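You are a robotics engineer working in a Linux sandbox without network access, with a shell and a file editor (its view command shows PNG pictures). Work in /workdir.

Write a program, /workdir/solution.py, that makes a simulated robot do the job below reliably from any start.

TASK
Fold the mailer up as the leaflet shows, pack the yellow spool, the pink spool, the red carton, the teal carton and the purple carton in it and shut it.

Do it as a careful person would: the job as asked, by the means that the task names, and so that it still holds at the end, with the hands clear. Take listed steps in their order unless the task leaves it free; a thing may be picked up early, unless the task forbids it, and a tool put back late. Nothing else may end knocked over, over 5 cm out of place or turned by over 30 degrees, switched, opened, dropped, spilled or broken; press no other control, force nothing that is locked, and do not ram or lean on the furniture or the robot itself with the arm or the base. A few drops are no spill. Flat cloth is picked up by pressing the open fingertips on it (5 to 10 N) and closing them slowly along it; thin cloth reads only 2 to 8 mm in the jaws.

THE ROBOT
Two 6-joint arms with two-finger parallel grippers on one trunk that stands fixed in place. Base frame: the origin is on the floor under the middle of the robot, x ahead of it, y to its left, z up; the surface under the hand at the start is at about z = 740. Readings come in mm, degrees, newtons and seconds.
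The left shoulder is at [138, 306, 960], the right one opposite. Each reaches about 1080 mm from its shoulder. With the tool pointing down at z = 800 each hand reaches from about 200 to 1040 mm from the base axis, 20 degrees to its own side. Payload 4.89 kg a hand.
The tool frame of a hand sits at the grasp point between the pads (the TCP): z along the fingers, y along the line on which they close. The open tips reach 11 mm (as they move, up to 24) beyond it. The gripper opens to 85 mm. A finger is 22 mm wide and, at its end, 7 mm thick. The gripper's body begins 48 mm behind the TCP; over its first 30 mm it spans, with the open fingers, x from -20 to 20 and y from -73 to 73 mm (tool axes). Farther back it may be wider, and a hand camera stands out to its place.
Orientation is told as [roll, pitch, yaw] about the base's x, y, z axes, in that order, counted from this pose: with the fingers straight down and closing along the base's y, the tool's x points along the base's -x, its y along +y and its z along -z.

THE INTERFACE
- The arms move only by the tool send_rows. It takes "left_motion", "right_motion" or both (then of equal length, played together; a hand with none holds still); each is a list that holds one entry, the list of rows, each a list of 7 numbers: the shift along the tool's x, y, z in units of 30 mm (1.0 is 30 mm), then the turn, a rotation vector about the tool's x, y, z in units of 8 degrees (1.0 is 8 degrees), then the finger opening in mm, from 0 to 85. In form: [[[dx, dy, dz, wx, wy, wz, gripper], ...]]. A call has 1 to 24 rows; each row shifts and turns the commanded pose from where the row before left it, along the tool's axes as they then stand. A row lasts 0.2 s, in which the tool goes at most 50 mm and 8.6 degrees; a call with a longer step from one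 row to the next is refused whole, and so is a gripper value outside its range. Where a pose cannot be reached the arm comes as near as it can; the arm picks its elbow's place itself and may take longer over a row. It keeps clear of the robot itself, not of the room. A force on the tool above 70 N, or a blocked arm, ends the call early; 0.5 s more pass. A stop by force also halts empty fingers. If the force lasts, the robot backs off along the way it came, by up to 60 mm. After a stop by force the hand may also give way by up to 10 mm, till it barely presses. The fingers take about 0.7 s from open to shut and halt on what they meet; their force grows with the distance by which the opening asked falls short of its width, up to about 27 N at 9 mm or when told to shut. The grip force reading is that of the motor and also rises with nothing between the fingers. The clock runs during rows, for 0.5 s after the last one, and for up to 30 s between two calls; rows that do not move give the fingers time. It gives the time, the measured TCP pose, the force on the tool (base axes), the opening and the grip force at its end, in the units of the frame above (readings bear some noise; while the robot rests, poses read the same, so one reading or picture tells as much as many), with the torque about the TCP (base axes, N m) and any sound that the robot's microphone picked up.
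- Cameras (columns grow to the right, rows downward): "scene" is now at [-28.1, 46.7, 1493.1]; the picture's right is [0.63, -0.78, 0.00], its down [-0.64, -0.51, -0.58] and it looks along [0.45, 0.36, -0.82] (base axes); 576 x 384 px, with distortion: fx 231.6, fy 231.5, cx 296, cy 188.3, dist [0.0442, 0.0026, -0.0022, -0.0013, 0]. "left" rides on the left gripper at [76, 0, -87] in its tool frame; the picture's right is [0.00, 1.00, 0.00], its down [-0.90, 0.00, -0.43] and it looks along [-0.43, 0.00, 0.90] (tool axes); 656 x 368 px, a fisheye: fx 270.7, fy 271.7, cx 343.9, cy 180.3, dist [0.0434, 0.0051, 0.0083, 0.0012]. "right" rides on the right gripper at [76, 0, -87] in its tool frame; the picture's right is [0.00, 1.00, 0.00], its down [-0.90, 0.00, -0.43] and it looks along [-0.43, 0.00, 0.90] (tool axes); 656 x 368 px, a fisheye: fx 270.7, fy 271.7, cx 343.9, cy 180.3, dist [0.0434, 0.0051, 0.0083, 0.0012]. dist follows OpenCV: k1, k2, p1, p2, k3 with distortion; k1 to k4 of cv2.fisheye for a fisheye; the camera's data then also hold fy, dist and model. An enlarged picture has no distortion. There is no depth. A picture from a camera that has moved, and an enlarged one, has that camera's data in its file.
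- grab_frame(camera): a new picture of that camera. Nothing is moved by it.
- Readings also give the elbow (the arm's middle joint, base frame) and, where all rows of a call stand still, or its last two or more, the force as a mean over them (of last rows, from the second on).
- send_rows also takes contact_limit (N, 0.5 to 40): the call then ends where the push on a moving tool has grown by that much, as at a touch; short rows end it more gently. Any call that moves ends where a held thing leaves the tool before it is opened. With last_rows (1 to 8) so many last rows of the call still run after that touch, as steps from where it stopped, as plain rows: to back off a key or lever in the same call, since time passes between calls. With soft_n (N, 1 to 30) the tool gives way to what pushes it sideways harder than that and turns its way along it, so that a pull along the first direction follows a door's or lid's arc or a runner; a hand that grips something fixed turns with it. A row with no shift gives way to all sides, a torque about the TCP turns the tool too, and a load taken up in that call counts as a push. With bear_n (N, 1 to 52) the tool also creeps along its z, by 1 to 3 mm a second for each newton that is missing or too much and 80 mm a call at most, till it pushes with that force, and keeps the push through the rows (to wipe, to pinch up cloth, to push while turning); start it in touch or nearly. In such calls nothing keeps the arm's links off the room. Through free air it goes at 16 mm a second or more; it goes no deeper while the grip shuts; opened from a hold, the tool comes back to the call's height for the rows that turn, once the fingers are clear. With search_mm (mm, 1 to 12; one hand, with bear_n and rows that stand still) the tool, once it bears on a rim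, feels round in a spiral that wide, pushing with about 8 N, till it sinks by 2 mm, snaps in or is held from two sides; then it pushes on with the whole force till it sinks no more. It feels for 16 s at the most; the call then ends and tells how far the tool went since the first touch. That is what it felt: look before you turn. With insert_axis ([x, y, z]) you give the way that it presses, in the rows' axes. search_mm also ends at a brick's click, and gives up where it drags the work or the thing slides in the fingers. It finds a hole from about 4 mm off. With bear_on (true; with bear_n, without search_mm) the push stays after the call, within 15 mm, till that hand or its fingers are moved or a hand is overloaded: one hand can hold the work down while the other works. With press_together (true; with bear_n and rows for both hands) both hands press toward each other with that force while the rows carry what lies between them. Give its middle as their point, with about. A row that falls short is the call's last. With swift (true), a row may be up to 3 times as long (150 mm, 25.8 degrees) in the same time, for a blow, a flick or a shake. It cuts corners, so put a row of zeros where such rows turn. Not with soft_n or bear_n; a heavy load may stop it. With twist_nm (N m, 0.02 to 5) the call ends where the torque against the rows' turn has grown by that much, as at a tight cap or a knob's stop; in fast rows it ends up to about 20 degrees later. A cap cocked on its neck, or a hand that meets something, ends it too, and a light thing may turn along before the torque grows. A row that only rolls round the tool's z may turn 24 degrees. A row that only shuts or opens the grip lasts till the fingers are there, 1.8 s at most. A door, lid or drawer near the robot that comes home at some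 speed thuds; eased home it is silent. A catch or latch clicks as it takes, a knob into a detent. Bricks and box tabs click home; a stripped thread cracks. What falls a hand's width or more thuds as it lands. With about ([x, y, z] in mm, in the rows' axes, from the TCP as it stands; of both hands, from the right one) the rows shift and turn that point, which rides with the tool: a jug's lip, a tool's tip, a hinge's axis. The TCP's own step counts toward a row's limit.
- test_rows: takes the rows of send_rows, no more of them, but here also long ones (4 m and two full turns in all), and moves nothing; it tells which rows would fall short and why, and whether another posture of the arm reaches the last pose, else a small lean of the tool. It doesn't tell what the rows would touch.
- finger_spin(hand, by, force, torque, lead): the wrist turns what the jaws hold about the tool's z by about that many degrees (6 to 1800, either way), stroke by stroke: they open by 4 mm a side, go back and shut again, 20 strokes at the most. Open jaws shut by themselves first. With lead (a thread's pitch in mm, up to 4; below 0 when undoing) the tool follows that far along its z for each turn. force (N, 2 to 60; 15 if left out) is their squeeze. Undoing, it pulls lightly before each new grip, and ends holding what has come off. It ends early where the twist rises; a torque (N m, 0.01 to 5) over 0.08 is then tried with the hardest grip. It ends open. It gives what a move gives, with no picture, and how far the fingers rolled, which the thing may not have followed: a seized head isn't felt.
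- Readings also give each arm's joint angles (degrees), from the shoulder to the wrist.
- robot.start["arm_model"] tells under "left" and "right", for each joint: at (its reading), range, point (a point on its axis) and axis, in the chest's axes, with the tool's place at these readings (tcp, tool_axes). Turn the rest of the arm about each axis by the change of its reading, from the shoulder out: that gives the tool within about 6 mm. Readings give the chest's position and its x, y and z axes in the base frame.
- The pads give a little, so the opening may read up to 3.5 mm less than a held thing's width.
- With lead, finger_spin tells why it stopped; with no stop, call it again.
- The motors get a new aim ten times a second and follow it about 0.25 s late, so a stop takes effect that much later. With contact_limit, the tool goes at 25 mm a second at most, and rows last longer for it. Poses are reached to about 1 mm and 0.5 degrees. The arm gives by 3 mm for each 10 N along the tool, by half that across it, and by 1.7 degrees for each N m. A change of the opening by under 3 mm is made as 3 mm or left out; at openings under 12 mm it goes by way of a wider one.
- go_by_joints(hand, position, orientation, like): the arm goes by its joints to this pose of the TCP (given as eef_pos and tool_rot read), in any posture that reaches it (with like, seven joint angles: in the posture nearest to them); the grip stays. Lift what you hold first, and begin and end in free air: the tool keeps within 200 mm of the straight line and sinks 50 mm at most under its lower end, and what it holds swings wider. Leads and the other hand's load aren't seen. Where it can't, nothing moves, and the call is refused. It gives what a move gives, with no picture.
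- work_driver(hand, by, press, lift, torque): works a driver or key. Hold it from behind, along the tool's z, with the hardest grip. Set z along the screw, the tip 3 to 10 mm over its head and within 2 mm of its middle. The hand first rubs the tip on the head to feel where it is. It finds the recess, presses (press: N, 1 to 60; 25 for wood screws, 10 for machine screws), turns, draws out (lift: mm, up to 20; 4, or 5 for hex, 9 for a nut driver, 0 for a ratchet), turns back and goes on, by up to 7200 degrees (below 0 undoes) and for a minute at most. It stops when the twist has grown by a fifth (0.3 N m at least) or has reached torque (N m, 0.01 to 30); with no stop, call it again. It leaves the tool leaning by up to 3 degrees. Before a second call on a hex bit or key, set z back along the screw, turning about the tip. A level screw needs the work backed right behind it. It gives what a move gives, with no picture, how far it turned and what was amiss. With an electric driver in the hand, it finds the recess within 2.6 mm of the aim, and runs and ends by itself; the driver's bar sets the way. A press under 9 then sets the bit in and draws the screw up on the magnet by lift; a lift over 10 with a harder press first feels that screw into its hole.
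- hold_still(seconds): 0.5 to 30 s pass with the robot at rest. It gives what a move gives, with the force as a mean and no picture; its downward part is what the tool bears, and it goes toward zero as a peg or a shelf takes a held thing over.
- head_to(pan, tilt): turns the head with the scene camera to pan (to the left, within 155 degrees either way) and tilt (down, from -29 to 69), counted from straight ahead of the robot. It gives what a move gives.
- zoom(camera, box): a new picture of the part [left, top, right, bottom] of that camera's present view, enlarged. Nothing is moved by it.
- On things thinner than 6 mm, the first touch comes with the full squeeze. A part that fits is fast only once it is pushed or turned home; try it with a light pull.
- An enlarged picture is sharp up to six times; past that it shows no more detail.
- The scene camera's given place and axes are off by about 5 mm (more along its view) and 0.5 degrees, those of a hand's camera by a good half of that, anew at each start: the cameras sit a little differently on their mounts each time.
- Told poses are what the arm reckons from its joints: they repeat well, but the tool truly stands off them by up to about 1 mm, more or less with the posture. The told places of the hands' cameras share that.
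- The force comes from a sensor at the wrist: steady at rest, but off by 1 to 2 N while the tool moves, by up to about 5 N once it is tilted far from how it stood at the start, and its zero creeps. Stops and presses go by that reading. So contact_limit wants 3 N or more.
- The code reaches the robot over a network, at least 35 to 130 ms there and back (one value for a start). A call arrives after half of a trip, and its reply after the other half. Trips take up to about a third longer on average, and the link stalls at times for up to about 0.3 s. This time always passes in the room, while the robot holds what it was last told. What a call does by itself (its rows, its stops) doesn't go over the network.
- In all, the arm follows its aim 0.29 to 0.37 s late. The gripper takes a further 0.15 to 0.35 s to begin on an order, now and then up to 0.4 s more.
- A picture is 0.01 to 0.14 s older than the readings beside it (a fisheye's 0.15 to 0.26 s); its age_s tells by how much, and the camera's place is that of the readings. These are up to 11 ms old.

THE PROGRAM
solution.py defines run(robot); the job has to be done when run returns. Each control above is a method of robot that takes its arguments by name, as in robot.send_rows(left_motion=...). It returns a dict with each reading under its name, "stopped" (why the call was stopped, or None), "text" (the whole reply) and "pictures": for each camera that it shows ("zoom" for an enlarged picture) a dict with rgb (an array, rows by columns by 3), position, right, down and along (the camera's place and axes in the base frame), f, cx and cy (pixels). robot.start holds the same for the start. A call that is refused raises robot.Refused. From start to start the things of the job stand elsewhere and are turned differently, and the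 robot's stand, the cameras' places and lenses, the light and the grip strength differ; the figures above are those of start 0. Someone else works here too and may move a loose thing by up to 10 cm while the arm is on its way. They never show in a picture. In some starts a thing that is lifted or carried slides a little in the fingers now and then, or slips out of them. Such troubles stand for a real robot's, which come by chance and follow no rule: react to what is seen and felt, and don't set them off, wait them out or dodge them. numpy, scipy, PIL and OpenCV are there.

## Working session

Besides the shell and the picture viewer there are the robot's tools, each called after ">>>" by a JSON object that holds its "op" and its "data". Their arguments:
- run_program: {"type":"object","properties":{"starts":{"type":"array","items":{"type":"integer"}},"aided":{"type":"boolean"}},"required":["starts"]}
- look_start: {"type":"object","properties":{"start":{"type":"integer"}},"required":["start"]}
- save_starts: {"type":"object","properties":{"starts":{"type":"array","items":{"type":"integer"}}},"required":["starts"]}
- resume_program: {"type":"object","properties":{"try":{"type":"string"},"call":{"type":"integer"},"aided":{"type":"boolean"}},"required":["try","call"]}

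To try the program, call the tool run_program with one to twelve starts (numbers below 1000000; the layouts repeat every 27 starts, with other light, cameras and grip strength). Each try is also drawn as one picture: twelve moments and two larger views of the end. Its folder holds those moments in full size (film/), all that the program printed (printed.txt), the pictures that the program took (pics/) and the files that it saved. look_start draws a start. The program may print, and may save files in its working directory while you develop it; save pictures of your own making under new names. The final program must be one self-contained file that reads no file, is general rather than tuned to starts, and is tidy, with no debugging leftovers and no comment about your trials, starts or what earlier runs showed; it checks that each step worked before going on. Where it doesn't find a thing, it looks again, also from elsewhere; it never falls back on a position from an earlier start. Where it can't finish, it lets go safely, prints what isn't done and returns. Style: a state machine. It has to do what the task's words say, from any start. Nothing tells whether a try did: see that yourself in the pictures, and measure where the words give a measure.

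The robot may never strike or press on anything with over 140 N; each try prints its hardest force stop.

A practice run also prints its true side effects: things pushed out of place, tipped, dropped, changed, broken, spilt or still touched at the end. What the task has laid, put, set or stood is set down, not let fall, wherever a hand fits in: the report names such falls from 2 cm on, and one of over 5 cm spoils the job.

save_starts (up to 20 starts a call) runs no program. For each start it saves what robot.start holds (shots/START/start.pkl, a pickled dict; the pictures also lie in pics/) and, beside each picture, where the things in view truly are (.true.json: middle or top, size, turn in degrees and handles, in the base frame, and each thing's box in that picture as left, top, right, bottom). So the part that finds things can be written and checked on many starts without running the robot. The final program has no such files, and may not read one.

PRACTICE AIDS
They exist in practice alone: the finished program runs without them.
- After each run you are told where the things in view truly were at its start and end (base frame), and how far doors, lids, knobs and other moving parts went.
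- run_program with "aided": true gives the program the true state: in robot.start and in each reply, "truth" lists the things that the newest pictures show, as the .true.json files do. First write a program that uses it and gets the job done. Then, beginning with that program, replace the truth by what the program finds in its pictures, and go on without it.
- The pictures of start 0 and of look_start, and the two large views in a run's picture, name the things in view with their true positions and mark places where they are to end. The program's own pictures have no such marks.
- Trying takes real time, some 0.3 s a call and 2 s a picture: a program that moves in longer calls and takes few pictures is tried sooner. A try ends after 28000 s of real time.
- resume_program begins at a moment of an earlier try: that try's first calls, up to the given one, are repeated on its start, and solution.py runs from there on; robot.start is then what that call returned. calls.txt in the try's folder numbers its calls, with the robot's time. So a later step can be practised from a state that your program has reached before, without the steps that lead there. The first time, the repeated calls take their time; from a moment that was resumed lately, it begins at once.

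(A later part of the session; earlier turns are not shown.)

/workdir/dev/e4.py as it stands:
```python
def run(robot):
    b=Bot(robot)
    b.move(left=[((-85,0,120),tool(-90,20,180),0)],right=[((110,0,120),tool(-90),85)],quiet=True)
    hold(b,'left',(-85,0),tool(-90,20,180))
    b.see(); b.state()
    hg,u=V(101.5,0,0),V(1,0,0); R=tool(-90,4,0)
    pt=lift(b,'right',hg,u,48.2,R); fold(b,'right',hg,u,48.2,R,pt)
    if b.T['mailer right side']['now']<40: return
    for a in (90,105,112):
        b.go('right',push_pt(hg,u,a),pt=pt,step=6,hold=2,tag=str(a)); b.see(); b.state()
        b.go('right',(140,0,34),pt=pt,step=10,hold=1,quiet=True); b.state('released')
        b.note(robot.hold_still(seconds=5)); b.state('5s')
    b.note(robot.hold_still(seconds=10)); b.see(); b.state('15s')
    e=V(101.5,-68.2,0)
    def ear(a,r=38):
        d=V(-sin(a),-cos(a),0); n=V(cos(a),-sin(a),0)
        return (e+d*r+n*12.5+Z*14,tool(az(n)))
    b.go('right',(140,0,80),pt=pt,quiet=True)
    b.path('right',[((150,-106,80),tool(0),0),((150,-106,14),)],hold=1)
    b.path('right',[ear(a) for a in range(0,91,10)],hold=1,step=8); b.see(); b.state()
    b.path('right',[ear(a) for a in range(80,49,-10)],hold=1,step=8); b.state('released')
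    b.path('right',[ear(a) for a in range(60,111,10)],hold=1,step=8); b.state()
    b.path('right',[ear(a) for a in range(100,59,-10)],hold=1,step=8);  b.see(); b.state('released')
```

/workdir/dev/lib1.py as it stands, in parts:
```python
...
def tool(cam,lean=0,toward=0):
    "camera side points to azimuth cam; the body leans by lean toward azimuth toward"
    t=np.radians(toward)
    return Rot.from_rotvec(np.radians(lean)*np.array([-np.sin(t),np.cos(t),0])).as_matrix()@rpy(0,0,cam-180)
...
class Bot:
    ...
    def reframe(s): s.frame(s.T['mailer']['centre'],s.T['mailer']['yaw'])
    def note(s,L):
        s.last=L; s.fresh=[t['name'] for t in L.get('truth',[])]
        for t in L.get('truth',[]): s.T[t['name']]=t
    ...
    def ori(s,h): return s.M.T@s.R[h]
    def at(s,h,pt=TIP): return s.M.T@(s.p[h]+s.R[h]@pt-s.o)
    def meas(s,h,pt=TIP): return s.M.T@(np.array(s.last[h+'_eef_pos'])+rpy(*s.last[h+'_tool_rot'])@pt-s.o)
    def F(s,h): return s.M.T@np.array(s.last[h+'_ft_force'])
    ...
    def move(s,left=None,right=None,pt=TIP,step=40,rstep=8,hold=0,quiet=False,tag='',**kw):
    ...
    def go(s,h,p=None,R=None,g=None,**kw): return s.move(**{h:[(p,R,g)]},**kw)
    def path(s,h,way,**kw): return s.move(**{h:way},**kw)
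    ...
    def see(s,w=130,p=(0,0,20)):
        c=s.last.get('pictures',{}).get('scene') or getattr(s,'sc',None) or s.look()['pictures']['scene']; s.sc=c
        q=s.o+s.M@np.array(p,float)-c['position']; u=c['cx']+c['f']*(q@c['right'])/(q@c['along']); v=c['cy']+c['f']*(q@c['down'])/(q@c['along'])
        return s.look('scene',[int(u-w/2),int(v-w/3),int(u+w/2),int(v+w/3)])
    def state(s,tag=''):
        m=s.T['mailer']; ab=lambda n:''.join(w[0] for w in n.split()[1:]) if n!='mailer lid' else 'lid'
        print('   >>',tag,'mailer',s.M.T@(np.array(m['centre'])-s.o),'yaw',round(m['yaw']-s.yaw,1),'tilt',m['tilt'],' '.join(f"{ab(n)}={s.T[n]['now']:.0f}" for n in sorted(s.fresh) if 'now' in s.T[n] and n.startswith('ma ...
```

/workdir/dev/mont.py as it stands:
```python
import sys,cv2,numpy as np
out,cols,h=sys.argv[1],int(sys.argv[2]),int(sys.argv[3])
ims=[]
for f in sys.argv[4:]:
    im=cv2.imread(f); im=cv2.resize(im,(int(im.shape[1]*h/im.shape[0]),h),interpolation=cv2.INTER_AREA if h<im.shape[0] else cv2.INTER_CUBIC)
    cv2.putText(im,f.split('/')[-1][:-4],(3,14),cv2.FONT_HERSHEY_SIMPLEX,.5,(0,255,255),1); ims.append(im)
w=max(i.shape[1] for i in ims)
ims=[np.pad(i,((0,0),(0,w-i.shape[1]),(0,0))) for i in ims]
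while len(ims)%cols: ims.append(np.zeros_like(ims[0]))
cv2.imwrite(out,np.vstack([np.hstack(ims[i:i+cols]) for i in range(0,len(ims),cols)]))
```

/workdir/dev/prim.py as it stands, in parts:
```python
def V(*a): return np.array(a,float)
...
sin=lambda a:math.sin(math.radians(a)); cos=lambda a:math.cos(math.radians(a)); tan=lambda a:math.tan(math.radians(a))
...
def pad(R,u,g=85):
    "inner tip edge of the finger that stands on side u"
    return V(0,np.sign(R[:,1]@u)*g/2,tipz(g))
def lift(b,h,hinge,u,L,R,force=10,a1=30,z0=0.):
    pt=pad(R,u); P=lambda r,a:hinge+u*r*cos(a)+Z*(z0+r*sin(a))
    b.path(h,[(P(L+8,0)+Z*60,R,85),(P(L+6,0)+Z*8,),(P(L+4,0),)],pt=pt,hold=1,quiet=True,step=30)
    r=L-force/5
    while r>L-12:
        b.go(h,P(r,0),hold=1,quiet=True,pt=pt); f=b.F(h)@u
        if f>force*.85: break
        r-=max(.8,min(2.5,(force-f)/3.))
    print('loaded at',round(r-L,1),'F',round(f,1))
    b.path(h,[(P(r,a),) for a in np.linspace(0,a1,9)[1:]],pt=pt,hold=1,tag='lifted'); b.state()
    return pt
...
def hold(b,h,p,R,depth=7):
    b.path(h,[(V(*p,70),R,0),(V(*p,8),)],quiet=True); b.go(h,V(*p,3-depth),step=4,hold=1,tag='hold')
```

>>> {"op": "run_program", "data": {"starts": [14], "aided": true}}

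```text
start 14: the program ran to its end; ended at 13 s after 13 calls; force stops 0; side effects: order box is still touched; order box right side is still touched; picture: runs/011_start14/film.png
truly, at the start (base frame, mm): mailer middle [426.0, 31.0, 741.0], turned -87.0 degrees; yellow spool middle [546.0, 274.0, 748.0], turned 2.0 degrees; mailer inside top [428.0, 31.0, 743.0], turned -87.0 degrees; pink spool middle [309.0, 229.0, 748.0], turned -6.0 degrees; red carton middle [454.0, -235.0, 748.0], turned -16.0 degrees; teal carton middle [366.0, -307.0, 748.0], turned 8.0 degrees; purple carton middle [548.0, -317.0, 748.0], turned 27.0 degrees; leaflet middle [776.0, 353.0, 873.0], turned -92.0 degrees; mailer left lid wing middle [609.0, 155.0, 741.0], turned to 0.0 degrees (shut 90.0, open 0.0); mailer left back ear middle [515.0, 161.0, 741.0], turned to 0.0 degrees (shut 90.0, open 0.0); mailer left side middle [420.0, 156.0, 741.0], turned to 0.0 degrees (shut 90.0, open 0.0); mailer lid middle [612.0, 40.0, 741.0], turned to -0.0 degrees (shut 90.0, open 0.0); mailer back wall middle [522.0, 35.0, 741.0], turned to -0.0 degrees (shut 90.0, open 0.0); mailer lid flap middle [698.0, 44.0, 741.0], turned to 0.0 degrees (shut 90.0, open 0.0); red bead pot middle [515.0, 510.0, 753.0], turned -90.0 degrees; mailer left front ear middle [322.0, 151.0, 741.0], turned to -0.0 degrees (shut 90.0, open 0.0)
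truly, at the end (base frame, mm): mailer middle [426.0, 33.0, 741.0], turned -87.0 degrees; yellow spool middle [546.0, 274.0, 748.0], turned 2.0 degrees; mailer inside top [428.0, 33.0, 743.0], turned -87.0 degrees; pink spool middle [309.0, 229.0, 748.0], turned -6.0 degrees; red carton middle [454.0, -235.0, 748.0], turned -16.0 degrees; teal carton middle [366.0, -307.0, 748.0], turned 8.0 degrees; purple carton middle [548.0, -317.0, 748.0], turned 27.0 degrees; mailer right side middle [432.0, -93.0, 742.0], turned to 0.1 degrees (shut 90.0, open 0.0); mailer left side middle [420.0, 158.0, 742.0], turned to 0.0 degrees (shut 90.0, open 0.0); mailer right back ear middle [527.0, -88.0, 742.0], turned to 0.0 degrees (shut 90.0, open 0.0); mailer right front ear middle [335.0, -97.0, 742.0], turned to 0.0 degrees (shut 90.0, open 0.0); mailer left front ear middle [323.0, 154.0, 742.0], turned to 0.0 degrees (shut 90.0, open 0.0); mailer left back ear middle [515.0, 163.0, 742.0], turned to 0.0 degrees (shut 90.0, open 0.0); mailer front wall middle [331.0, 28.0, 742.0], turned to 0.0 degrees (shut 90.0, open 0.0); mailer back wall middle [522.0, 38.0, 742.0], turned to 0.0 degrees (shut 90.0, open 0.0); mailer wall top middle [303.0, 27.0, 742.0], turned to -0.0 degrees (shut 90.0, open 0.0)
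truly, parts that move: mailer left lid wing turns from 90 (shut) to 0 (open) degrees: 0 at the start, 0 to 0 on the way, 0 at the end; mailer left back ear turns from 90 (shut) to 0 (open) degrees: 0 at the start, 0 to 0 on the way, 0 at the end; mailer left side turns from 90 (shut) to 0 (open) degrees: 0 at the start, 0 to 0 on the way, 0 at the end; mailer lid turns from 90 (shut) to 0 (open) degrees: -0 at the start, -0 to -0 on the way, -0 at the end; mailer back wall turns from 90 (shut) to 0 (open) degrees: -0 at the start, -0 to -0 on the way, 0 at the end; mailer lid flap turns from 90 (shut) to 0 (open) degrees: 0 at the start, 0 to 0 on the way, 0 at the end; mailer left front ear turns from 90 (shut) to 0 (open) degrees: -0 at the start, -0 to -0 on the way, 0 at the end; mailer right side turns from 90 (shut) to 0 (open) degrees: 0 at the start, 0 to 0.2 on the way, 0.1 at the end
hold 5.5s l cmd[-85.   0.  -4.] got[-85.2  -0.2   3.5] F[-0.7 -3.5 19.4] w0.0 
 7.7s r cmd[153.7  -0.    0. ] got[153.4   0.1   0.3] F[-0.  -0.1  0.2] w85.3 
 8.9s r cmd[147.7   0.    0. ] got[149.2  -0.4   0.3] F[ 6.   0.5 -0.1] w85.3 
[-0.02, 0.0, 0.03] [3.9, 0.2, 2.8]
 10.2s r cmd[145.7   0.    0. ] got[148.7  -0.5   0.7] F[9.8 0.2 0.6] w85.5 
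[-0.14, -0.02, 0.01] [3.7, 0.2, 2.7]
 11.4s r cmd[143.7  -0.    0. ] got[147.   -0.2   0.6] F[11.2  0.1  1. ] w85.5 
[-0.12, -0.03, 0.0] [3.6, 0.2, 2.7]
 12.7s r cmd[141.7   0.    0. ] got[146.5  -0.1   0.5] F[14.9 -0.1  0.8] w85.5 
[-0.12, -0.05, 0.0] [3.5, 0.2, 2.6]
```

```bash
cd /workdir; python3 dev/mont.py dev/m.png 5 330 $(ls -d runs/* | tail -1)/pics/*zoom.png
```

```text
(no output)
```

View /workdir/dev/m.png

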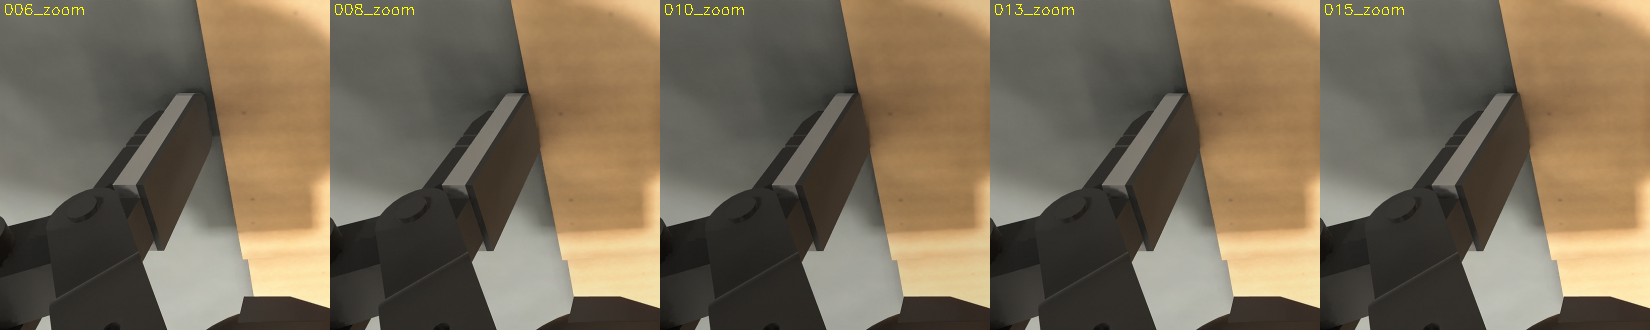

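```bash
cd /workdir; cat > dev/e5.py <<'E'
def run(robot):
    b=Bot(robot)
    b.move(left=[((-85,0,120),tool(-90,10,180),0)],right=[((110,0,120),tool(-90),85)],quiet=True)
    hold(b,'left',(-85,0),tool(-90,10,180),14); b.see()
    hinge,u=V(101.5,0,0),V(1,0,0); L=48.2; h='right'
    for g,lean,z0 in ((85,4,0),(85,4,0),(85,4,1),(85,4,-1.5),(85,2.7,-1.5),(85,2.7,0),(0,0,0),(0,0,-1.5),(0,-5,-1)):
        R=tool(-90,lean,0); b.reframe()
        pt=pad(R,u) if g else V(0,6.5,23.8); P=lambda r,a:hinge+u*r*cos(a)+Z*(z0+r*sin(a))
        b.path(h,[(P(L+8,0)+Z*25,R,g),(P(L+8,0)+Z*25,),(P(L+6,0)+Z*8,),(P(L+4,0),)],pt=pt,hold=1,step=30,quiet=True)
        o=[]
        for r in (-2,-3.5,-5,-7,-9):
            b.go(h,P(L+r,0),hold=1,pt=pt,quiet=True); m=b.meas(h,pt); f=b.F(h); o.append(f'x{m[0]-149.7:.1f} z{m[2]:.1f} F{f[0]:.0f},{f[2]:.1f}')
        print(g,lean,z0,' | '.join(o))
        b.go(h,P(L+6,0),pt=pt,quiet=True)
E
dev/mk dev/prim.py dev/e5.py
```

```text
03:15:49
```

>>> {"op": "run_program", "data": {"starts": [14], "aided": true}}

```text
start 14: the program ran to its end; ended at 83 s after 68 calls; force stops 0; side effects: order box is still touched; picture: runs/012_start14/film.png
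truly, at the start (base frame, mm): mailer middle [426.0, 31.0, 741.0], turned -87.0 degrees; yellow spool middle [546.0, 274.0, 748.0], turned 2.0 degrees; mailer inside top [428.0, 31.0, 743.0], turned -87.0 degrees; pink spool middle [309.0, 229.0, 748.0], turned -6.0 degrees; red carton middle [454.0, -235.0, 748.0], turned -16.0 degrees; teal carton middle [366.0, -307.0, 748.0], turned 8.0 degrees; purple carton middle [548.0, -317.0, 748.0], turned 27.0 degrees; leaflet middle [776.0, 353.0, 873.0], turned -92.0 degrees; mailer left lid wing middle [609.0, 155.0, 741.0], turned to 0.0 degrees (shut 90.0, open 0.0); mailer left back ear middle [515.0, 161.0, 741.0], turned to 0.0 degrees (shut 90.0, open 0.0); mailer left side middle [420.0, 156.0, 741.0], turned to 0.0 degrees (shut 90.0, open 0.0); mailer lid middle [612.0, 40.0, 741.0], turned to -0.0 degrees (shut 90.0, open 0.0); mailer back wall middle [522.0, 35.0, 741.0], turned to -0.0 degrees (shut 90.0, open 0.0); mailer lid flap middle [698.0, 44.0, 741.0], turned to 0.0 degrees (shut 90.0, open 0.0); red bead pot middle [515.0, 510.0, 753.0], turned -90.0 degrees; mailer left front ear middle [322.0, 151.0, 741.0], turned to -0.0 degrees (shut 90.0, open 0.0)
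truly, at the end (base frame, mm): mailer middle [428.0, 33.0, 741.0], turned -88.0 degrees; yellow spool middle [546.0, 274.0, 748.0], turned 2.0 degrees; mailer inside top [429.0, 33.0, 743.0], turned -88.0 degrees; pink spool middle [309.0, 229.0, 748.0], turned -6.0 degrees; red carton middle [454.0, -235.0, 748.0], turned -16.0 degrees; teal carton middle [366.0, -307.0, 748.0], turned 8.0 degrees; purple carton middle [548.0, -317.0, 748.0], turned 27.0 degrees; mailer right side middle [433.0, -93.0, 742.0], turned to 0.1 degrees (shut 90.0, open 0.0); mailer left side middle [422.0, 158.0, 741.0], turned to 0.0 degrees (shut 90.0, open 0.0); mailer right back ear middle [528.0, -88.0, 742.0], turned to 0.0 degrees (shut 90.0, open 0.0); mailer left back ear middle [517.0, 162.0, 742.0], turned to 0.0 degrees (shut 90.0, open 0.0); mailer left front ear middle [325.0, 154.0, 742.0], turned to -0.0 degrees (shut 90.0, open 0.0); mailer right front ear middle [336.0, -97.0, 742.0], turned to 0.0 degrees (shut 90.0, open 0.0); mailer front wall middle [332.0, 29.0, 742.0], turned to 0.0 degrees (shut 90.0, open 0.0); mailer back wall middle [523.0, 37.0, 741.0], turned to 0.0 degrees (shut 90.0, open 0.0); mailer wall top middle [305.0, 27.0, 742.0], turned to -0.0 degrees (shut 90.0, open 0.0)
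truly, parts that move: mailer left lid wing turns from 90 (shut) to 0 (open) degrees: 0 at the start, 0 to 0 on the way, 0 at the end; mailer left back ear turns from 90 (shut) to 0 (open) degrees: 0 at the start, 0 to 0 on the way, 0 at the end; mailer left side turns from 90 (shut) to 0 (open) degrees: 0 at the start, 0 to 0 on the way, 0 at the end; mailer lid turns from 90 (shut) to 0 (open) degrees: -0 at the start, -0 to -0 on the way, -0 at the end; mailer back wall turns from 90 (shut) to 0 (open) degrees: -0 at the start, -0 to -0 on the way, 0 at the end; mailer lid flap turns from 90 (shut) to 0 (open) degrees: 0 at the start, 0 to 0 on the way, 0 at the end; mailer left front ear turns from 90 (shut) to 0 (open) degrees: -0 at the start, -0 to -0 on the way, -0 at the end; mailer right side turns from 90 (shut) to 0 (open) degrees: 0 at the start, 0 to 0.8 on the way, 0.1 at the end
hold 6.1s l cmd[-85.   0. -11.] got[-84.1  -0.    3. ] F[ 0.4 -8.3 36.2] w0.0 
85 4 0 x-1.2 z2.1 F2,4.4 | x-2.3 z2.5 F2,4.0 | x-4.0 z2.6 F3,4.9 | x-6.0 z2.5 F3,5.0 | x-8.0 z2.6 F3,4.6
85 4 0 x-0.4 z0.6 F5,0.2 | x-0.5 z0.7 F9,0.0 | x-0.7 z0.6 F12,0.2 | x-1.1 z0.7 F17,0.8 | x-2.5 z0.6 F21,1.2
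85 4 1 x-2.1 z2.5 F1,1.0 | x-2.8 z2.5 F2,2.4 | x-4.7 z2.9 F2,2.4 | x-6.9 z2.8 F2,2.5 | x-8.8 z2.9 F2,2.8
85 4 -1.5 x-0.5 z-0.1 F4,1.7 | x-0.7 z-0.2 F9,2.2 | x-0.8 z-0.1 F12,0.4 | x-0.9 z-0.2 F18,0.1 | x-1.6 z-0.2 F23,1.5
85 2.7 -1.5 x-0.4 z-0.1 F6,2.3 | x-0.4 z-0.1 F9,3.1 | x-0.5 z-0.2 F13,3.2 | x-0.7 z-0.1 F19,1.2 | x-1.0 z-0.1 F24,1.7
85 2.7 0 x-1.5 z1.7 F2,3.2 | x-2.8 z2.4 F3,4.2 | x-4.1 z2.4 F3,4.8 | x-6.9 z2.5 F3,4.7 | x-8.8 z2.5 F3,3.9
0 0 0 x-0.7 z0.1 F3,0.6 | x-1.1 z0.1 F7,0.6 | x-1.6 z0.2 F10,0.8 | x-1.9 z0.2 F13,1.2 | x-2.8 z0.2 F19,0.9
0 0 -1.5 x-0.6 z0.2 F6,2.8 | x-0.9 z0.2 F9,2.8 | x-1.3 z0.0 F12,2.9 | x-1.9 z-0.2 F16,3.4 | x-2.6 z-0.1 F21,3.8
0 -5 -1 x-0.4 z-0.4 F5,2.8 | x-1.0 z-0.2 F9,3.1 | x-1.4 z-0.2 F13,3.8 | x-1.9 z-0.2 F19,4.3 | x-2.4 z-0.6 F22,4.7
```

```bash
cd /workdir
sed -i 's/a1=30,z0=0\./a1=32,z0=-2./' dev/prim.py; sed -i 's/R=tool(-90,4,0)/R=tool(-90,3,0)/' dev/e4.py; dev/mk dev/prim.py dev/e4.py
```

```text
03:18:28
```

>>> {"op": "run_program", "data": {"starts": [14], "aided": true}}

```text
start 14: the program ran to its end; ended at 77 s after 32 calls; force stops 0; side effects: order box is still touched; order box right front ear is still touched; picture: runs/013_start14/film.png
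truly, at the start (base frame, mm): mailer middle [426.0, 31.0, 741.0], turned -87.0 degrees; yellow spool middle [546.0, 274.0, 748.0], turned 2.0 degrees; mailer inside top [428.0, 31.0, 743.0], turned -87.0 degrees; pink spool middle [309.0, 229.0, 748.0], turned -6.0 degrees; red carton middle [454.0, -235.0, 748.0], turned -16.0 degrees; teal carton middle [366.0, -307.0, 748.0], turned 8.0 degrees; purple carton middle [548.0, -317.0, 748.0], turned 27.0 degrees; leaflet middle [776.0, 353.0, 873.0], turned -92.0 degrees; mailer left lid wing middle [609.0, 155.0, 741.0], turned to 0.0 degrees (shut 90.0, open 0.0); mailer left back ear middle [515.0, 161.0, 741.0], turned to 0.0 degrees (shut 90.0, open 0.0); mailer left side middle [420.0, 156.0, 741.0], turned to 0.0 degrees (shut 90.0, open 0.0); mailer lid middle [612.0, 40.0, 741.0], turned to -0.0 degrees (shut 90.0, open 0.0); mailer back wall middle [522.0, 35.0, 741.0], turned to -0.0 degrees (shut 90.0, open 0.0); mailer lid flap middle [698.0, 44.0, 741.0], turned to 0.0 degrees (shut 90.0, open 0.0); red bead pot middle [515.0, 510.0, 753.0], turned -90.0 degrees; mailer left front ear middle [322.0, 151.0, 741.0], turned to -0.0 degrees (shut 90.0, open 0.0)
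truly, at the end (base frame, mm): mailer middle [427.0, 31.0, 741.0], turned -88.0 degrees; yellow spool middle [546.0, 274.0, 748.0], turned 2.0 degrees; mailer inside top [428.0, 31.0, 743.0], turned -88.0 degrees; pink spool middle [309.0, 229.0, 748.0], turned -6.0 degrees; red carton middle [454.0, -235.0, 748.0], turned -16.0 degrees; teal carton middle [366.0, -307.0, 748.0], turned 8.0 degrees; purple carton middle [548.0, -317.0, 748.0], turned 27.0 degrees; mailer right front ear middle [359.0, -61.0, 777.0], turned to 83.4 degrees (shut 90.0, open 0.0); mailer left side middle [421.0, 156.0, 742.0], turned to 1.0 degrees (shut 90.0, open 0.0); mailer front wall middle [331.0, 27.0, 742.0], turned to 0.1 degrees (shut 90.0, open 0.0); mailer wall top middle [303.0, 26.0, 742.0], turned to -0.0 degrees (shut 90.0, open 0.0); mailer inner wall middle [277.0, 24.0, 742.0], turned to -0.0 degrees (shut 90.0, open 0.0); mailer left front ear middle [324.0, 152.0, 742.0], turned to 0.0 degrees (shut 90.0, open 0.0); mailer left back ear middle [516.0, 160.0, 742.0], turned to 0.0 degrees (shut 90.0, open 0.0); mailer right side middle [431.0, -83.0, 762.0], turned to 59.2 degrees (shut 90.0, open 0.0); mailer back wall middle [522.0, 35.0, 741.0], turned to 0.0 degrees (shut 90.0, open 0.0)
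truly, parts that move: mailer left lid wing turns from 90 (shut) to 0 (open) degrees: 0 at the start, 0 to 0 on the way, 0 at the end; mailer left back ear turns from 90 (shut) to 0 (open) degrees: 0 at the start, 0 to 0 on the way, 0 at the end; mailer left side turns from 90 (shut) to 0 (open) degrees: 0 at the start, 0 to 1.1 on the way, 1 at the end; mailer lid turns from 90 (shut) to 0 (open) degrees: -0 at the start, -0 to -0 on the way, -0 at the end; mailer back wall turns from 90 (shut) to 0 (open) degrees: -0 at the start, -0 to -0 on the way, 0 at the end; mailer lid flap turns from 90 (shut) to 0 (open) degrees: 0 at the start, 0 to 0 on the way, 0 at the end; mailer left front ear turns from 90 (shut) to 0 (open) degrees: -0 at the start, -0 to -0 on the way, 0 at the end; mailer right side turns from 90 (shut) to 0 (open) degrees: 0 at the start, 0 to 108.9 on the way, 59.2 at the end
-0.2   3.5] F[-0.7 -3.5 19.4] w0.0 
   >>  mailer [0. 0. 1.] yaw 0.0 tilt 0 bw=0 fw=0 lbe=0 lfe=0 ls=0 rbe=0 rfe=0 rs=-0 wt=-0
loaded at -3.3 F 9.2
lifted 12.6s r cmd[139.6   0.   21.8] got[142.4  -0.2  21.5] F[9.8 1.2 0. ] w85.5 
   >>  mailer [-1.   0.1  1. ] yaw 0.0 tilt 0 bw=0 fw=0 lbe=0 lfe=0 ls=1 rbe=0 rfe=0 rs=27 wt=-0
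folded 16.2s r cmd[126.4  -0.   32.7] got[128.2   0.1  35.6] F[8.2 0.4 5.2] w85.5 
   >>  mailer [-1.   0.1  1. ] yaw 0.0 tilt 0 bw=0 fw=0 lbe=0 lfe=0 ls=1 rbe=0 rfe=0 rs=55 wt=-0
90 18.1s r cmd[103.  -0.  34.] got[103.2  -0.   35.3] F[3.9 0.5 2.8] w85.3 
   >>  mailer [-1.   0.1  1. ] yaw 0.0 tilt 0 bw=0 fw=0 lbe=0 lfe=0 ls=1 rbe=0 rfe=0 rs=88 wt=-0
   >> released mailer [-1.   0.1  1. ] yaw 0.0 tilt 0 bw=0 fw=0 lbe=0 lfe=0 ls=1 rbe=0 rfe=0 rs=44 wt=-0
   >> 5s mailer [-1.   0.1  1. ] yaw 0.0 tilt 0 bw=0 fw=0 lbe=0 lfe=0 ls=1 rbe=0 rfe=0 rs=44 wt=-0
105 28.2s r cmd[94.3  0.  34. ] got[94.3 -0.  34.9] F[ 2.6 -0.   2.5] w85.3 
   >>  mailer [-1.   0.1  1. ] yaw 0.0 tilt 0 bw=0 fw=0 lbe=0 lfe=0 ls=1 rbe=0 rfe=0 rs=102 wt=-0
   >> released mailer [-1.   0.1  1. ] yaw 0.0 tilt 0 bw=0 fw=0 lbe=0 lfe=0 ls=1 rbe=0 rfe=0 rs=52 wt=-0
   >> 5s mailer [0. 0. 1.] yaw 0.0 tilt 0 bw=0 fw=0 lbe=0 lfe=0 ls=1 rbe=0 rfe=0 rs=52 wt=-0
112 38.8s r cmd[90. -0. 34.] got[90.5  0.1 34.2] F[ 4.1  0.6 -0.7] w85.3 
   >>  mailer [0. 0. 2.] yaw 0.0 tilt 0 bw=0 fw=0 lbe=0 lfe=0 ls=1 rbe=0 rfe=0 rs=109 wt=-0
   >> released mailer [0. 0. 1.] yaw 0.0 tilt 0 bw=0 fw=0 lbe=0 lfe=0 ls=1 rbe=0 rfe=0 rs=57 wt=-0
   >> 5s mailer [0. 0. 1.] yaw 0.0 tilt 0 bw=0 fw=0 lbe=0 lfe=0 ls=1 rbe=0 rfe=0 rs=57 wt=-0
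   >> 15s mailer [0. 0. 1.] yaw 0.0 tilt 0 bw=0 fw=0 lbe=0 lfe=0 ls=1 rbe=0 rfe=0 rs=57 wt=-0
 62.3s r cmd[ 150. -106.   14.] got[ 149.9 -106.3   14.1] F[0.  0.1 0.1] w0.0 
 67.8s r cmd[ 63.5 -80.7  14. ] got[ 63.2 -80.7  14.6] F[-0.8 -1.1  2.2] w0.0 
   >>  mailer [0. 0. 1.] yaw -1.0 tilt 0 bw=0 fw=0 iw=-0 lbe=0 lfe=0 ls=1 rfe=90 rs=81 wt=-0
 70.5s r cmd[  80.4 -102.2   14. ] got[  80.4 -102.    14.8] F[0.1 0.2 2.1] w0.0 
   >> released mailer [0. 0. 1.] yaw -1.0 tilt 0 bw=0 fw=0 iw=-0 lbe=0 lfe=0 ls=1 rfe=59 rs=77 wt=-0
 73.8s r cmd[ 61.5 -66.9  14. ] got[ 61.5 -67.3  14.5] F[ 0.4 -0.3  0.4] w0.0 
   >>  mailer [0.1 1.  1. ] yaw -1.0 tilt 0 bw=0 fw=0 iw=-0 lbe=0 lfe=0 ls=1 rfe=107 rs=62 wt=-0
 76.7s r cmd[ 74.8 -98.   14. ] got[ 75.2 -98.6  14. ] F[0.  0.  0.5] w0.0 
   >> released mailer [0.1 1.  1. ] yaw -1.0 tilt 0 bw=0 fw=0 iw=-0 lbe=0 lfe=0 ls=1 rfe=83 rs=59 wt=-0
```

```bash
cd /workdir; cat runs/013_start14/calls.txt | tr '\n' ';' | cut -c1-700; cat > dev/e6.py <<'E'
def run(robot):
    b=Bot(robot,[426,31],-87); b.see(); b.state()
    hg,u=V(101.5,0,1.5),V(1,0,0)
    b.go('right',b.at('right')+V(15,0,50),quiet=True); b.go('right',(150,0,60),tool(0),0,quiet=True,hold=2)
    def P(a,r=36): return hg+u*(r*cos(a)+1.5*sin(a)+11)+Z*(r*sin(a)-1.5*cos(a))
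    b.go('right',(145,0,30),quiet=True)
    for top,wait in ((130,0),(130,10),(150,0),(160,0),(170,0)):
        b.path('right',[(P(a),) for a in range(70,top+1,10)],step=8,hold=1,tag=str(top)); b.state()
        if wait: b.note(robot.hold_still(seconds=wait)); print(b.F('right'))
        b.path('right',[(P(a),) for a in range(top-10,49,-10)],step=8,hold=1,quiet=True); b.see(); b.state('released')
E
dev/mk dev/prim.py dev/e6.py
```

```text
1 2.5 s send_rows;2 4.0 s send_rows;3 5.5 s send_rows;4 5.7 s grab_frame;5 5.8 s zoom;6 7.9 s send_rows;7 9.0 s send_rows;8 10.1 s send_rows;9 12.6 s send_rows;10 16.2 s send_rows;11 18.1 s send_rows;12 18.2 s zoom;13 19.9 s send_rows;14 25.5 s hold_still;15 28.2 s send_rows;16 28.4 s zoom;17 30.3 s send_rows;18 35.9 s hold_still;19 38.8 s send_rows;20 39.0 s zoom;21 41.1 s send_rows;22 46.7 s hold_still;23 57.3 s hold_still;24 57.5 s zoom;25 58.6 s send_rows;26 62.3 s send_rows;27 67.8 s send_rows;28 67.9 s zoom;29 70.5 s send_rows;30 73.8 s send_rows;31 76.7 s send_rows;32 76.8 s zoom;
03:21:20
```

>>> {"op": "resume_program", "data": {"try": "013_start14", "call": 13, "aided": true}}

```text
start 14: the program ran to its end; ended at 66 s after 21 calls; force stops 0; side effects: order box is still touched; picture: runs/014_start14/film.png
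truly, at the start (base frame, mm): mailer middle [426.0, 31.0, 741.0], turned -87.0 degrees; yellow spool middle [546.0, 274.0, 748.0], turned 2.0 degrees; mailer inside top [428.0, 31.0, 743.0], turned -87.0 degrees; pink spool middle [309.0, 229.0, 748.0], turned -6.0 degrees; red carton middle [454.0, -235.0, 748.0], turned -16.0 degrees; teal carton middle [366.0, -307.0, 748.0], turned 8.0 degrees; purple carton middle [548.0, -317.0, 748.0], turned 27.0 degrees; leaflet middle [776.0, 353.0, 873.0], turned -92.0 degrees; mailer left lid wing middle [609.0, 155.0, 741.0], turned to 0.0 degrees (shut 90.0, open 0.0); mailer left back ear middle [515.0, 161.0, 741.0], turned to 0.0 degrees (shut 90.0, open 0.0); mailer left side middle [420.0, 156.0, 741.0], turned to 0.0 degrees (shut 90.0, open 0.0); mailer lid middle [612.0, 40.0, 741.0], turned to -0.0 degrees (shut 90.0, open 0.0); mailer back wall middle [522.0, 35.0, 741.0], turned to -0.0 degrees (shut 90.0, open 0.0); mailer lid flap middle [698.0, 44.0, 741.0], turned to 0.0 degrees (shut 90.0, open 0.0); red bead pot middle [515.0, 510.0, 753.0], turned -90.0 degrees; mailer left front ear middle [322.0, 151.0, 741.0], turned to -0.0 degrees (shut 90.0, open 0.0)
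truly, at the end (base frame, mm): mailer middle [427.0, 31.0, 741.0], turned -87.0 degrees; yellow spool middle [546.0, 274.0, 748.0], turned 2.0 degrees; mailer inside top [428.0, 31.0, 743.0], turned -87.0 degrees; pink spool middle [309.0, 229.0, 748.0], turned -6.0 degrees; red carton middle [454.0, -235.0, 748.0], turned -16.0 degrees; teal carton middle [366.0, -307.0, 748.0], turned 8.0 degrees; purple carton middle [548.0, -317.0, 748.0], turned 27.0 degrees; mailer left side middle [421.0, 157.0, 742.0], turned to 1.0 degrees (shut 90.0, open 0.0); mailer right side middle [431.0, -71.0, 766.0], turned to 87.0 degrees (shut 90.0, open 0.0); mailer right back ear middle [522.0, -83.0, 765.0], turned to -34.4 degrees (shut 90.0, open 0.0); mailer right front ear middle [340.0, -92.0, 765.0], turned to -34.4 degrees (shut 90.0, open 0.0); mailer left front ear middle [324.0, 152.0, 742.0], turned to 0.0 degrees (shut 90.0, open 0.0); mailer left back ear middle [516.0, 161.0, 742.0], turned to 0.0 degrees (shut 90.0, open 0.0); mailer front wall middle [331.0, 27.0, 742.0], turned to 0.0 degrees (shut 90.0, open 0.0); mailer back wall middle [522.0, 36.0, 741.0], turned to 0.0 degrees (shut 90.0, open 0.0); mailer wall top middle [304.0, 26.0, 742.0], turned to -0.0 degrees (shut 90.0, open 0.0)
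truly, parts that move: mailer left lid wing turns from 90 (shut) to 0 (open) degrees: 0 at the start, 0 to 0 on the way, 0 at the end; mailer left back ear turns from 90 (shut) to 0 (open) degrees: 0 at the start, 0 to 0 on the way, 0 at the end; mailer left side turns from 90 (shut) to 0 (open) degrees: 0 at the start, 0 to 1.1 on the way, 1 at the end; mailer lid turns from 90 (shut) to 0 (open) degrees: -0 at the start, -0 to -0 on the way, -0 at the end; mailer back wall turns from 90 (shut) to 0 (open) degrees: -0 at the start, -0 to -0 on the way, 0 at the end; mailer lid flap turns from 90 (shut) to 0 (open) degrees: 0 at the start, 0 to 0 on the way, 0 at the end; mailer left front ear turns from 90 (shut) to 0 (open) degrees: -0 at the start, -0 to -0 on the way, 0 at the end; mailer right side turns from 90 (shut) to 0 (open) degrees: 0 at the start, 0 to 159.4 on the way, 87 at the end
   >>  mailer [-1.   0.1  1. ] yaw 0.0 tilt 0 bw=0 fw=0 lbe=0 lfe=0 ls=1 rbe=0 rfe=0 rs=44 wt=-0
130 28.5s r cmd[90.5  0.  30. ] got[84.   0.9 40.9] F[-13.5  -4.2  25.6] w0.0 
   >>  mailer [0.1 1.  1. ] yaw 0.0 tilt 0 bw=0 fw=0 lbe=0 lfe=0 ls=1 rbe=0 rfe=0 rs=125 wt=-0
   >> released mailer [0.1 1.  1. ] yaw 0.0 tilt 0 bw=0 fw=0 lbe=0 lfe=0 ls=1 rbe=0 rfe=0 rs=63 wt=-0
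130 33.6s r cmd[90.5  0.  30. ] got[91.   0.8 31.3] F[2.5 1.3 1.7] w0.0 
   >>  mailer [0.1 1.  1. ] yaw 0.0 tilt 0 bw=0 fw=0 lbe=0 lfe=0 ls=1 rbe=0 rfe=0 rs=128 wt=-0
[1.7 0.3 1.6]
   >> released mailer [0.1 1.  1. ] yaw 0.0 tilt 0 bw=0 fw=0 lbe=0 lfe=0 ls=1 rbe=0 rfe=0 rs=75 wt=-0
150 49.8s r cmd[82.1  0.  20.8] got[84.   0.7 24.4] F[ 8.7 -0.9 10. ] w0.0 
   >>  mailer [0.1 1.  1. ] yaw 0.0 tilt 0 bw=0 fw=0 lbe=0 lfe=0 ls=1 rbe=-16 rfe=-16 rs=143 wt=-0
   >> released mailer [0.1 1.  1. ] yaw 0.0 tilt 0 bw=0 fw=0 lbe=0 lfe=0 ls=1 rbe=-5 rfe=-5 rs=79 wt=-0
160 56.0s r cmd[79.2 -0.  15.2] got[81.9  0.4 21.5] F[11.5 -2.  16.4] w0.0 
   >>  mailer [0.1 1.  1. ] yaw 0.0 tilt 0 bw=0 fw=0 lbe=0 lfe=0 ls=1 rbe=-30 rfe=-31 rs=148 wt=-0
   >> released mailer [0.1 1.  1. ] yaw 0.0 tilt 0 bw=0 fw=0 lbe=0 lfe=0 ls=1 rbe=-15 rfe=-15 rs=83 wt=-0
170 62.6s r cmd[77.3 -0.   9.2] got[78.1  0.8 15.3] F[ 8.7 -2.5 14.8] w0.0 
   >>  mailer [0.1 1.  1. ] yaw 0.0 tilt 0 bw=0 fw=0 lbe=0 lfe=0 ls=1 rbe=-71 rfe=-71 rs=159 wt=-0
   >> released mailer [0.1 1.  1. ] yaw 0.0 tilt 0 bw=0 fw=0 lbe=0 lfe=0 ls=1 rbe=-34 rfe=-34 rs=87 wt=-0
```

```bash
cd /workdir; cat > dev/e6.py <<'E'
def run(robot):
    b=Bot(robot,[426,31],-87); b.see(); b.state()
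    hg,u=V(101.5,0,1.5),V(1,0,0)
    b.go('right',b.at('right')+V(15,0,50),quiet=True); b.go('right',(165,0,60),tool(0),0,quiet=True,hold=2)
    def P(a,r=36): return hg+u*(r*cos(a)+1.5*sin(a)+11)+Z*(r*sin(a)-1.5*cos(a))
    b.go('right',(160,0,22),quiet=True); b.go('right',P(60),step=6,quiet=True)
    for top,wait in ((136,0),(136,3),(136,6),(136,12),(136,24)):
        b.path('right',[(P(a),) for a in np.linspace(66,top,8)],step=8,hold=1,tag=str(top)); b.state()
        if wait: b.note(robot.hold_still(seconds=wait)); print(wait,b.F('right'))
        b.path('right',[(P(a),) for a in np.linspace(top-10,56,8)],step=8,hold=1,quiet=True); b.state('released')
    b.note(robot.hold_still(seconds=10));b.see();b.state()
E
dev/mk dev/prim.py dev/e6.py
```

```text
03:23:43
```

>>> {"op": "resume_program", "data": {"try": "013_start14", "call": 13, "aided": true}}

```text
start 14: the program ran to its end; ended at 111 s after 22 calls; force stops 0; side effects: order box is still touched; picture: runs/015_start14/film.png
truly, at the start (base frame, mm): mailer middle [426.0, 31.0, 741.0], turned -87.0 degrees; yellow spool middle [546.0, 274.0, 748.0], turned 2.0 degrees; mailer inside top [428.0, 31.0, 743.0], turned -87.0 degrees; pink spool middle [309.0, 229.0, 748.0], turned -6.0 degrees; red carton middle [454.0, -235.0, 748.0], turned -16.0 degrees; teal carton middle [366.0, -307.0, 748.0], turned 8.0 degrees; purple carton middle [548.0, -317.0, 748.0], turned 27.0 degrees; leaflet middle [776.0, 353.0, 873.0], turned -92.0 degrees; mailer left lid wing middle [609.0, 155.0, 741.0], turned to 0.0 degrees (shut 90.0, open 0.0); mailer left back ear middle [515.0, 161.0, 741.0], turned to 0.0 degrees (shut 90.0, open 0.0); mailer left side middle [420.0, 156.0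, 741.0], turned to 0.0 degrees (shut 90.0, open 0.0); mailer lid middle [612.0, 40.0, 741.0], turned to -0.0 degrees (shut 90.0, open 0.0); mailer back wall middle [522.0, 35.0, 741.0], turned to -0.0 degrees (shut 90.0, open 0.0); mailer lid flap middle [698.0, 44.0, 741.0], turned to 0.0 degrees (shut 90.0, open 0.0); red bead pot middle [515.0, 510.0, 753.0], turned -90.0 degrees; mailer left front ear middle [322.0, 151.0, 741.0], turned to -0.0 degrees (shut 90.0, open 0.0)
truly, at the end (base frame, mm): mailer middle [426.0, 31.0, 741.0], turned -88.0 degrees; yellow spool middle [546.0, 274.0, 748.0], turned 2.0 degrees; mailer inside top [428.0, 31.0, 743.0], turned -88.0 degrees; pink spool middle [309.0, 229.0, 748.0], turned -6.0 degrees; red carton middle [454.0, -235.0, 748.0], turned -16.0 degrees; teal carton middle [366.0, -307.0, 748.0], turned 8.0 degrees; purple carton middle [548.0, -317.0, 748.0], turned 27.0 degrees; mailer left side middle [421.0, 157.0, 742.0], turned to 1.0 degrees (shut 90.0, open 0.0); mailer right side middle [430.0, -75.0, 765.0], turned to 79.6 degrees (shut 90.0, open 0.0); mailer right back ear middle [526.0, -71.0, 765.0], turned to -0.0 degrees (shut 90.0, open 0.0); mailer left front ear middle [324.0, 152.0, 742.0], turned to 0.0 degrees (shut 90.0, open 0.0); mailer left back ear middle [516.0, 160.0, 742.0], turned to 0.0 degrees (shut 90.0, open 0.0); mailer right front ear middle [333.0, -79.0, 765.0], turned to -0.1 degrees (shut 90.0, open 0.0); mailer front wall middle [330.0, 27.0, 742.0], turned to 0.0 degrees (shut 90.0, open 0.0); mailer back wall middle [522.0, 35.0, 741.0], turned to 0.0 degrees (shut 90.0, open 0.0); mailer wall top middle [303.0, 26.0, 742.0], turned to -0.0 degrees (shut 90.0, open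 0.0)
truly, parts that move: mailer left lid wing turns from 90 (shut) to 0 (open) degrees: 0 at the start, 0 to 0 on the way, 0 at the end; mailer left back ear turns from 90 (shut) to 0 (open) degrees: 0 at the start, 0 to 0 on the way, 0 at the end; mailer left side turns from 90 (shut) to 0 (open) degrees: 0 at the start, 0 to 1.1 on the way, 1 at the end; mailer lid turns from 90 (shut) to 0 (open) degrees: -0 at the start, -0 to -0 on the way, -0 at the end; mailer back wall turns from 90 (shut) to 0 (open) degrees: -0 at the start, -0 to -0 on the way, 0 at the end; mailer lid flap turns from 90 (shut) to 0 (open) degrees: 0 at the start, 0 to 0 on the way, 0 at the end; mailer left front ear turns from 90 (shut) to 0 (open) degrees: -0 at the start, -0 to -0 on the way, 0 at the end; mailer right side turns from 90 (shut) to 0 (open) degrees: 43.5 at the start, 43.5 to 134.1 on the way, 79.6 at the end
   >>  mailer [-1.   0.1  1. ] yaw 0.0 tilt 0 bw=0 fw=0 lbe=0 lfe=0 ls=1 rbe=0 rfe=0 rs=44 wt=-0
136 30.0s r cmd[87.6  0.  27.6] got[88.   0.3 28.4] F[2.8 1.1 2.7] w0.0 
   >>  mailer [-1.   0.1  1. ] yaw 0.0 tilt 0 bw=0 fw=0 lbe=0 lfe=0 ls=1 rbe=-0 rfe=-0 rs=134 wt=-0
   >> released mailer [0. 0. 1.] yaw 0.0 tilt 0 bw=0 fw=0 lbe=0 lfe=0 ls=1 rbe=-0 rfe=-0 rs=68 wt=-0
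136 35.0s r cmd[87.6  0.  27.6] got[87.7 -0.1 28.4] F[2.7 1.  2.2] w0.0 
   >>  mailer [0. 0. 1.] yaw 0.0 tilt 0 bw=0 fw=0 lbe=0 lfe=0 ls=1 rbe=-0 rfe=-0 rs=134 wt=-0
3 [2.2 0.9 2.3]
   >> released mailer [0. 0. 1.] yaw 0.0 tilt 0 bw=0 fw=0 lbe=0 lfe=0 ls=1 rbe=-0 rfe=-0 rs=77 wt=-0
136 43.7s r cmd[87.6  0.  27.6] got[87.8  0.1 28.8] F[2.5 1.7 1.9] w0.0 
   >>  mailer [0. 0. 1.] yaw 0.0 tilt 0 bw=0 fw=0 lbe=0 lfe=0 ls=1 rbe=-0 rfe=-0 rs=134 wt=-0
6 [2.2 1.4 1.3]
   >> released mailer [0. 0. 1.] yaw -1.0 tilt 0 bw=0 fw=0 lbe=0 lfe=0 ls=1 rbe=-0 rfe=-0 rs=80 wt=-0
136 55.3s r cmd[87.6  0.  27.6] got[88.2  0.3 28.7] F[2.7 1.5 1.3] w0.0 
   >>  mailer [0. 0. 1.] yaw -1.0 tilt 0 bw=0 fw=0 lbe=0 lfe=0 ls=1 rbe=-0 rfe=-0 rs=134 wt=-0
12 [2.8 1.  1.3]
   >> released mailer [0. 0. 1.] yaw -1.0 tilt 0 bw=0 fw=0 lbe=0 lfe=0 ls=1 rbe=-0 rfe=-0 rs=80 wt=-0
136 73.0s r cmd[87.6  0.  27.6] got[88.4  0.  28.5] F[2.7 1.1 1.7] w0.0 
   >>  mailer [0. 0. 1.] yaw -1.0 tilt 0 bw=0 fw=0 lbe=0 lfe=0 ls=1 rbe=-0 rfe=-0 rs=134 wt=-0
24 [2.2 0.6 1.1]
   >> released mailer [0. 0. 1.] yaw -1.0 tilt 0 bw=0 fw=0 lbe=0 lfe=0 ls=1 rbe=-0 rfe=-0 rs=80 wt=-0
   >>  mailer [0. 0. 1.] yaw -1.0 tilt 0 bw=0 fw=0 lbe=0 lfe=0 ls=1 rbe=-0 rfe=-0 rs=80 wt=-0
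```

```bash
cd /workdir
cat > dev/prim.py <<'E'
def V(*a): return np.array(a,float)
Z=V(0,0,1)
def az(u): return math.degrees(math.atan2(u[1],u[0]))
def dirv(a): return V(math.cos(math.radians(a)),math.sin(math.radians(a)),0)
sin=lambda a:math.sin(math.radians(a)); cos=lambda a:math.cos(math.radians(a)); tan=lambda a:math.tan(math.radians(a))
def tipz(g): return float(np.interp(g,[0,15,40,60,85],[23.8,23.6,22,18.6,11]))
BH,BO=[0,7,10,38,45,90],[6.5,6.5,12,12,30,60]
def touch(L,a,z):
    "distance from the hinge of the shut fingers' middle when their back touches a flap at angle a"
    cx,cz=L*cos(a)+1.5*sin(a),1.5+L*sin(a)-1.5*cos(a)
    x=[cx+np.interp(cz-z,BH,BO)]
    x+=[(z+h-1.5)/tan(a)+1.5/sin(a)+o for h,o in zip(BH,BO) if z+h<cz]
    return max(x)
def wait(b,t): b.note(b.r.hold_still(seconds=t))
def lift(b,h,hinge,u,L,R,force=10,a1=38,z0=-2.):
    P=lambda r,a:hinge+u*(6.5+r*cos(a))+Z*(z0+r*sin(a))
    b.path(h,[(P(L+8,0)+Z*70,R,0),(P(L+6,0)+Z*10,),(P(L+4,0)+Z*3,),(P(L+4,0),)],hold=1,quiet=True,step=30)
    r=L-force/3.5
    while r>L-12:
        b.go(h,P(r,0),hold=1,quiet=True,step=3); f=b.F(h)@u
        if f>force*.85: break
        r-=max(.8,min(2.5,(force-f)/2.7))
    b.path(h,[(P(r,a),) for a in np.linspace(0,a1,9)[1:]],hold=1,tag=f'load {r-L:.1f} {f:.1f} lifted'); b.state()
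def fold(b,h,hinge,u,L,top,t=4,rest=14):
    def C(a,dx=0):
        z=max(1,L*sin(a)-14) if a<90 else max(6,(L-13)*sin(a)+1.5-1.5*cos(a))
        return hinge+u*(touch(L,a,z)+dx)+Z*z
    p=b.at(h)
    b.path(h,[(p+u*7,),(hinge+u*(L+15)+Z*12,),(hinge+u*(L+15)+Z,)]+[(C(a,-.7),) for a in np.linspace(rest,top,int((top-rest)/8))],step=12,hold=1,tag='folded'); b.state()
    wait(b,t)
    b.path(h,[(C(a)+Z*8,) for a in (top-20,top-40,top-60)]+[(C(top-60)+Z*50,)],step=15,quiet=True)
def hold(b,h,p,R,depth=7,z=70):
    b.path(h,[(V(*p,z),R,0),(V(*p,8),)],quiet=True); b.go(h,V(*p,3-depth),step=4,hold=1,tag='hold')
def up(b,h,z=80):
    p=b.meas(h); b.path(h,[(V(p[0],p[1],12+max(p[2],0)),),(V(p[0],p[1],z),)],quiet=True)
def ear(b,h,sx,sy,top=145,t=3,r=40,z=20):
    e=V(104*sx,68.2*sy,z)
    def P(a):
        d=V(-sx*sin(a),sy*cos(a),0); n=V(sx*cos(a),sy*sin(a),0); R=b.ori(h)
        return e+d*r+n*(1.5+11*abs(n@R[:,0])+12*abs(n@R[:,1]))
    b.path(h,[(P(-25)+Z*55,),(P(-25),)]+[(P(a),) for a in np.linspace(-10,top,13)],step=25,hold=1,tag=f'ear{sx},{sy}'); b.state()
    wait(b,t); b.path(h,[(P(top-15)+Z*10,),(P(top-35)+Z*30,),(P(top-35)+Z*55,)],quiet=True,step=20); b.state('released')
E
cat > dev/e7.py <<'E'
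def run(robot):
    b=Bot(robot); b.see()
    b.move(left=[((-65,0,120),tool(-90,15,180),0)],right=[((160,0,120),tool(-90),0)],quiet=True)
    hold(b,'left',(-65,0),tool(-90,15,180))
    hg,u=V(101.5,0,0),V(1,0,0)
    lift(b,'right',hg,u,48.2,tool(-90)); fold(b,'right',hg,u,48.2,140); up(b,'left'); b.see(); b.state(); b.reframe()
    b.move(left=[((-160,0,80),tool(-90),0)],right=[((55,0,80),tool(-90,15,0),0)],quiet=True)
    hold(b,'right',(55,0),tool(-90,15,0))
    lift(b,'left',-hg,-u,48.2,tool(-90)); fold(b,'left',-hg,-u,48.2,140); b.see(); b.state()
    ear(b,'left',-1,-1); ear(b,'left',-1,1); b.see(); b.state()
    up(b,'right'); b.reframe()
    b.move(left=[((-55,0,80),tool(-90,15,180),0)],right=[((130,-100,80),tool(-90),0)],quiet=True)
    hold(b,'left',(-55,0),tool(-90,15,180))
    ear(b,'right',1,-1); ear(b,'right',1,1); up(b,'left')
    b.move(left=[((-150,0,180),tool(-90),0)],right=[((200,0,180),tool(-90),0)],quiet=True); b.see(); b.state()
E
dev/mk dev/prim.py dev/e7.py
```

```text
03:51:51
```

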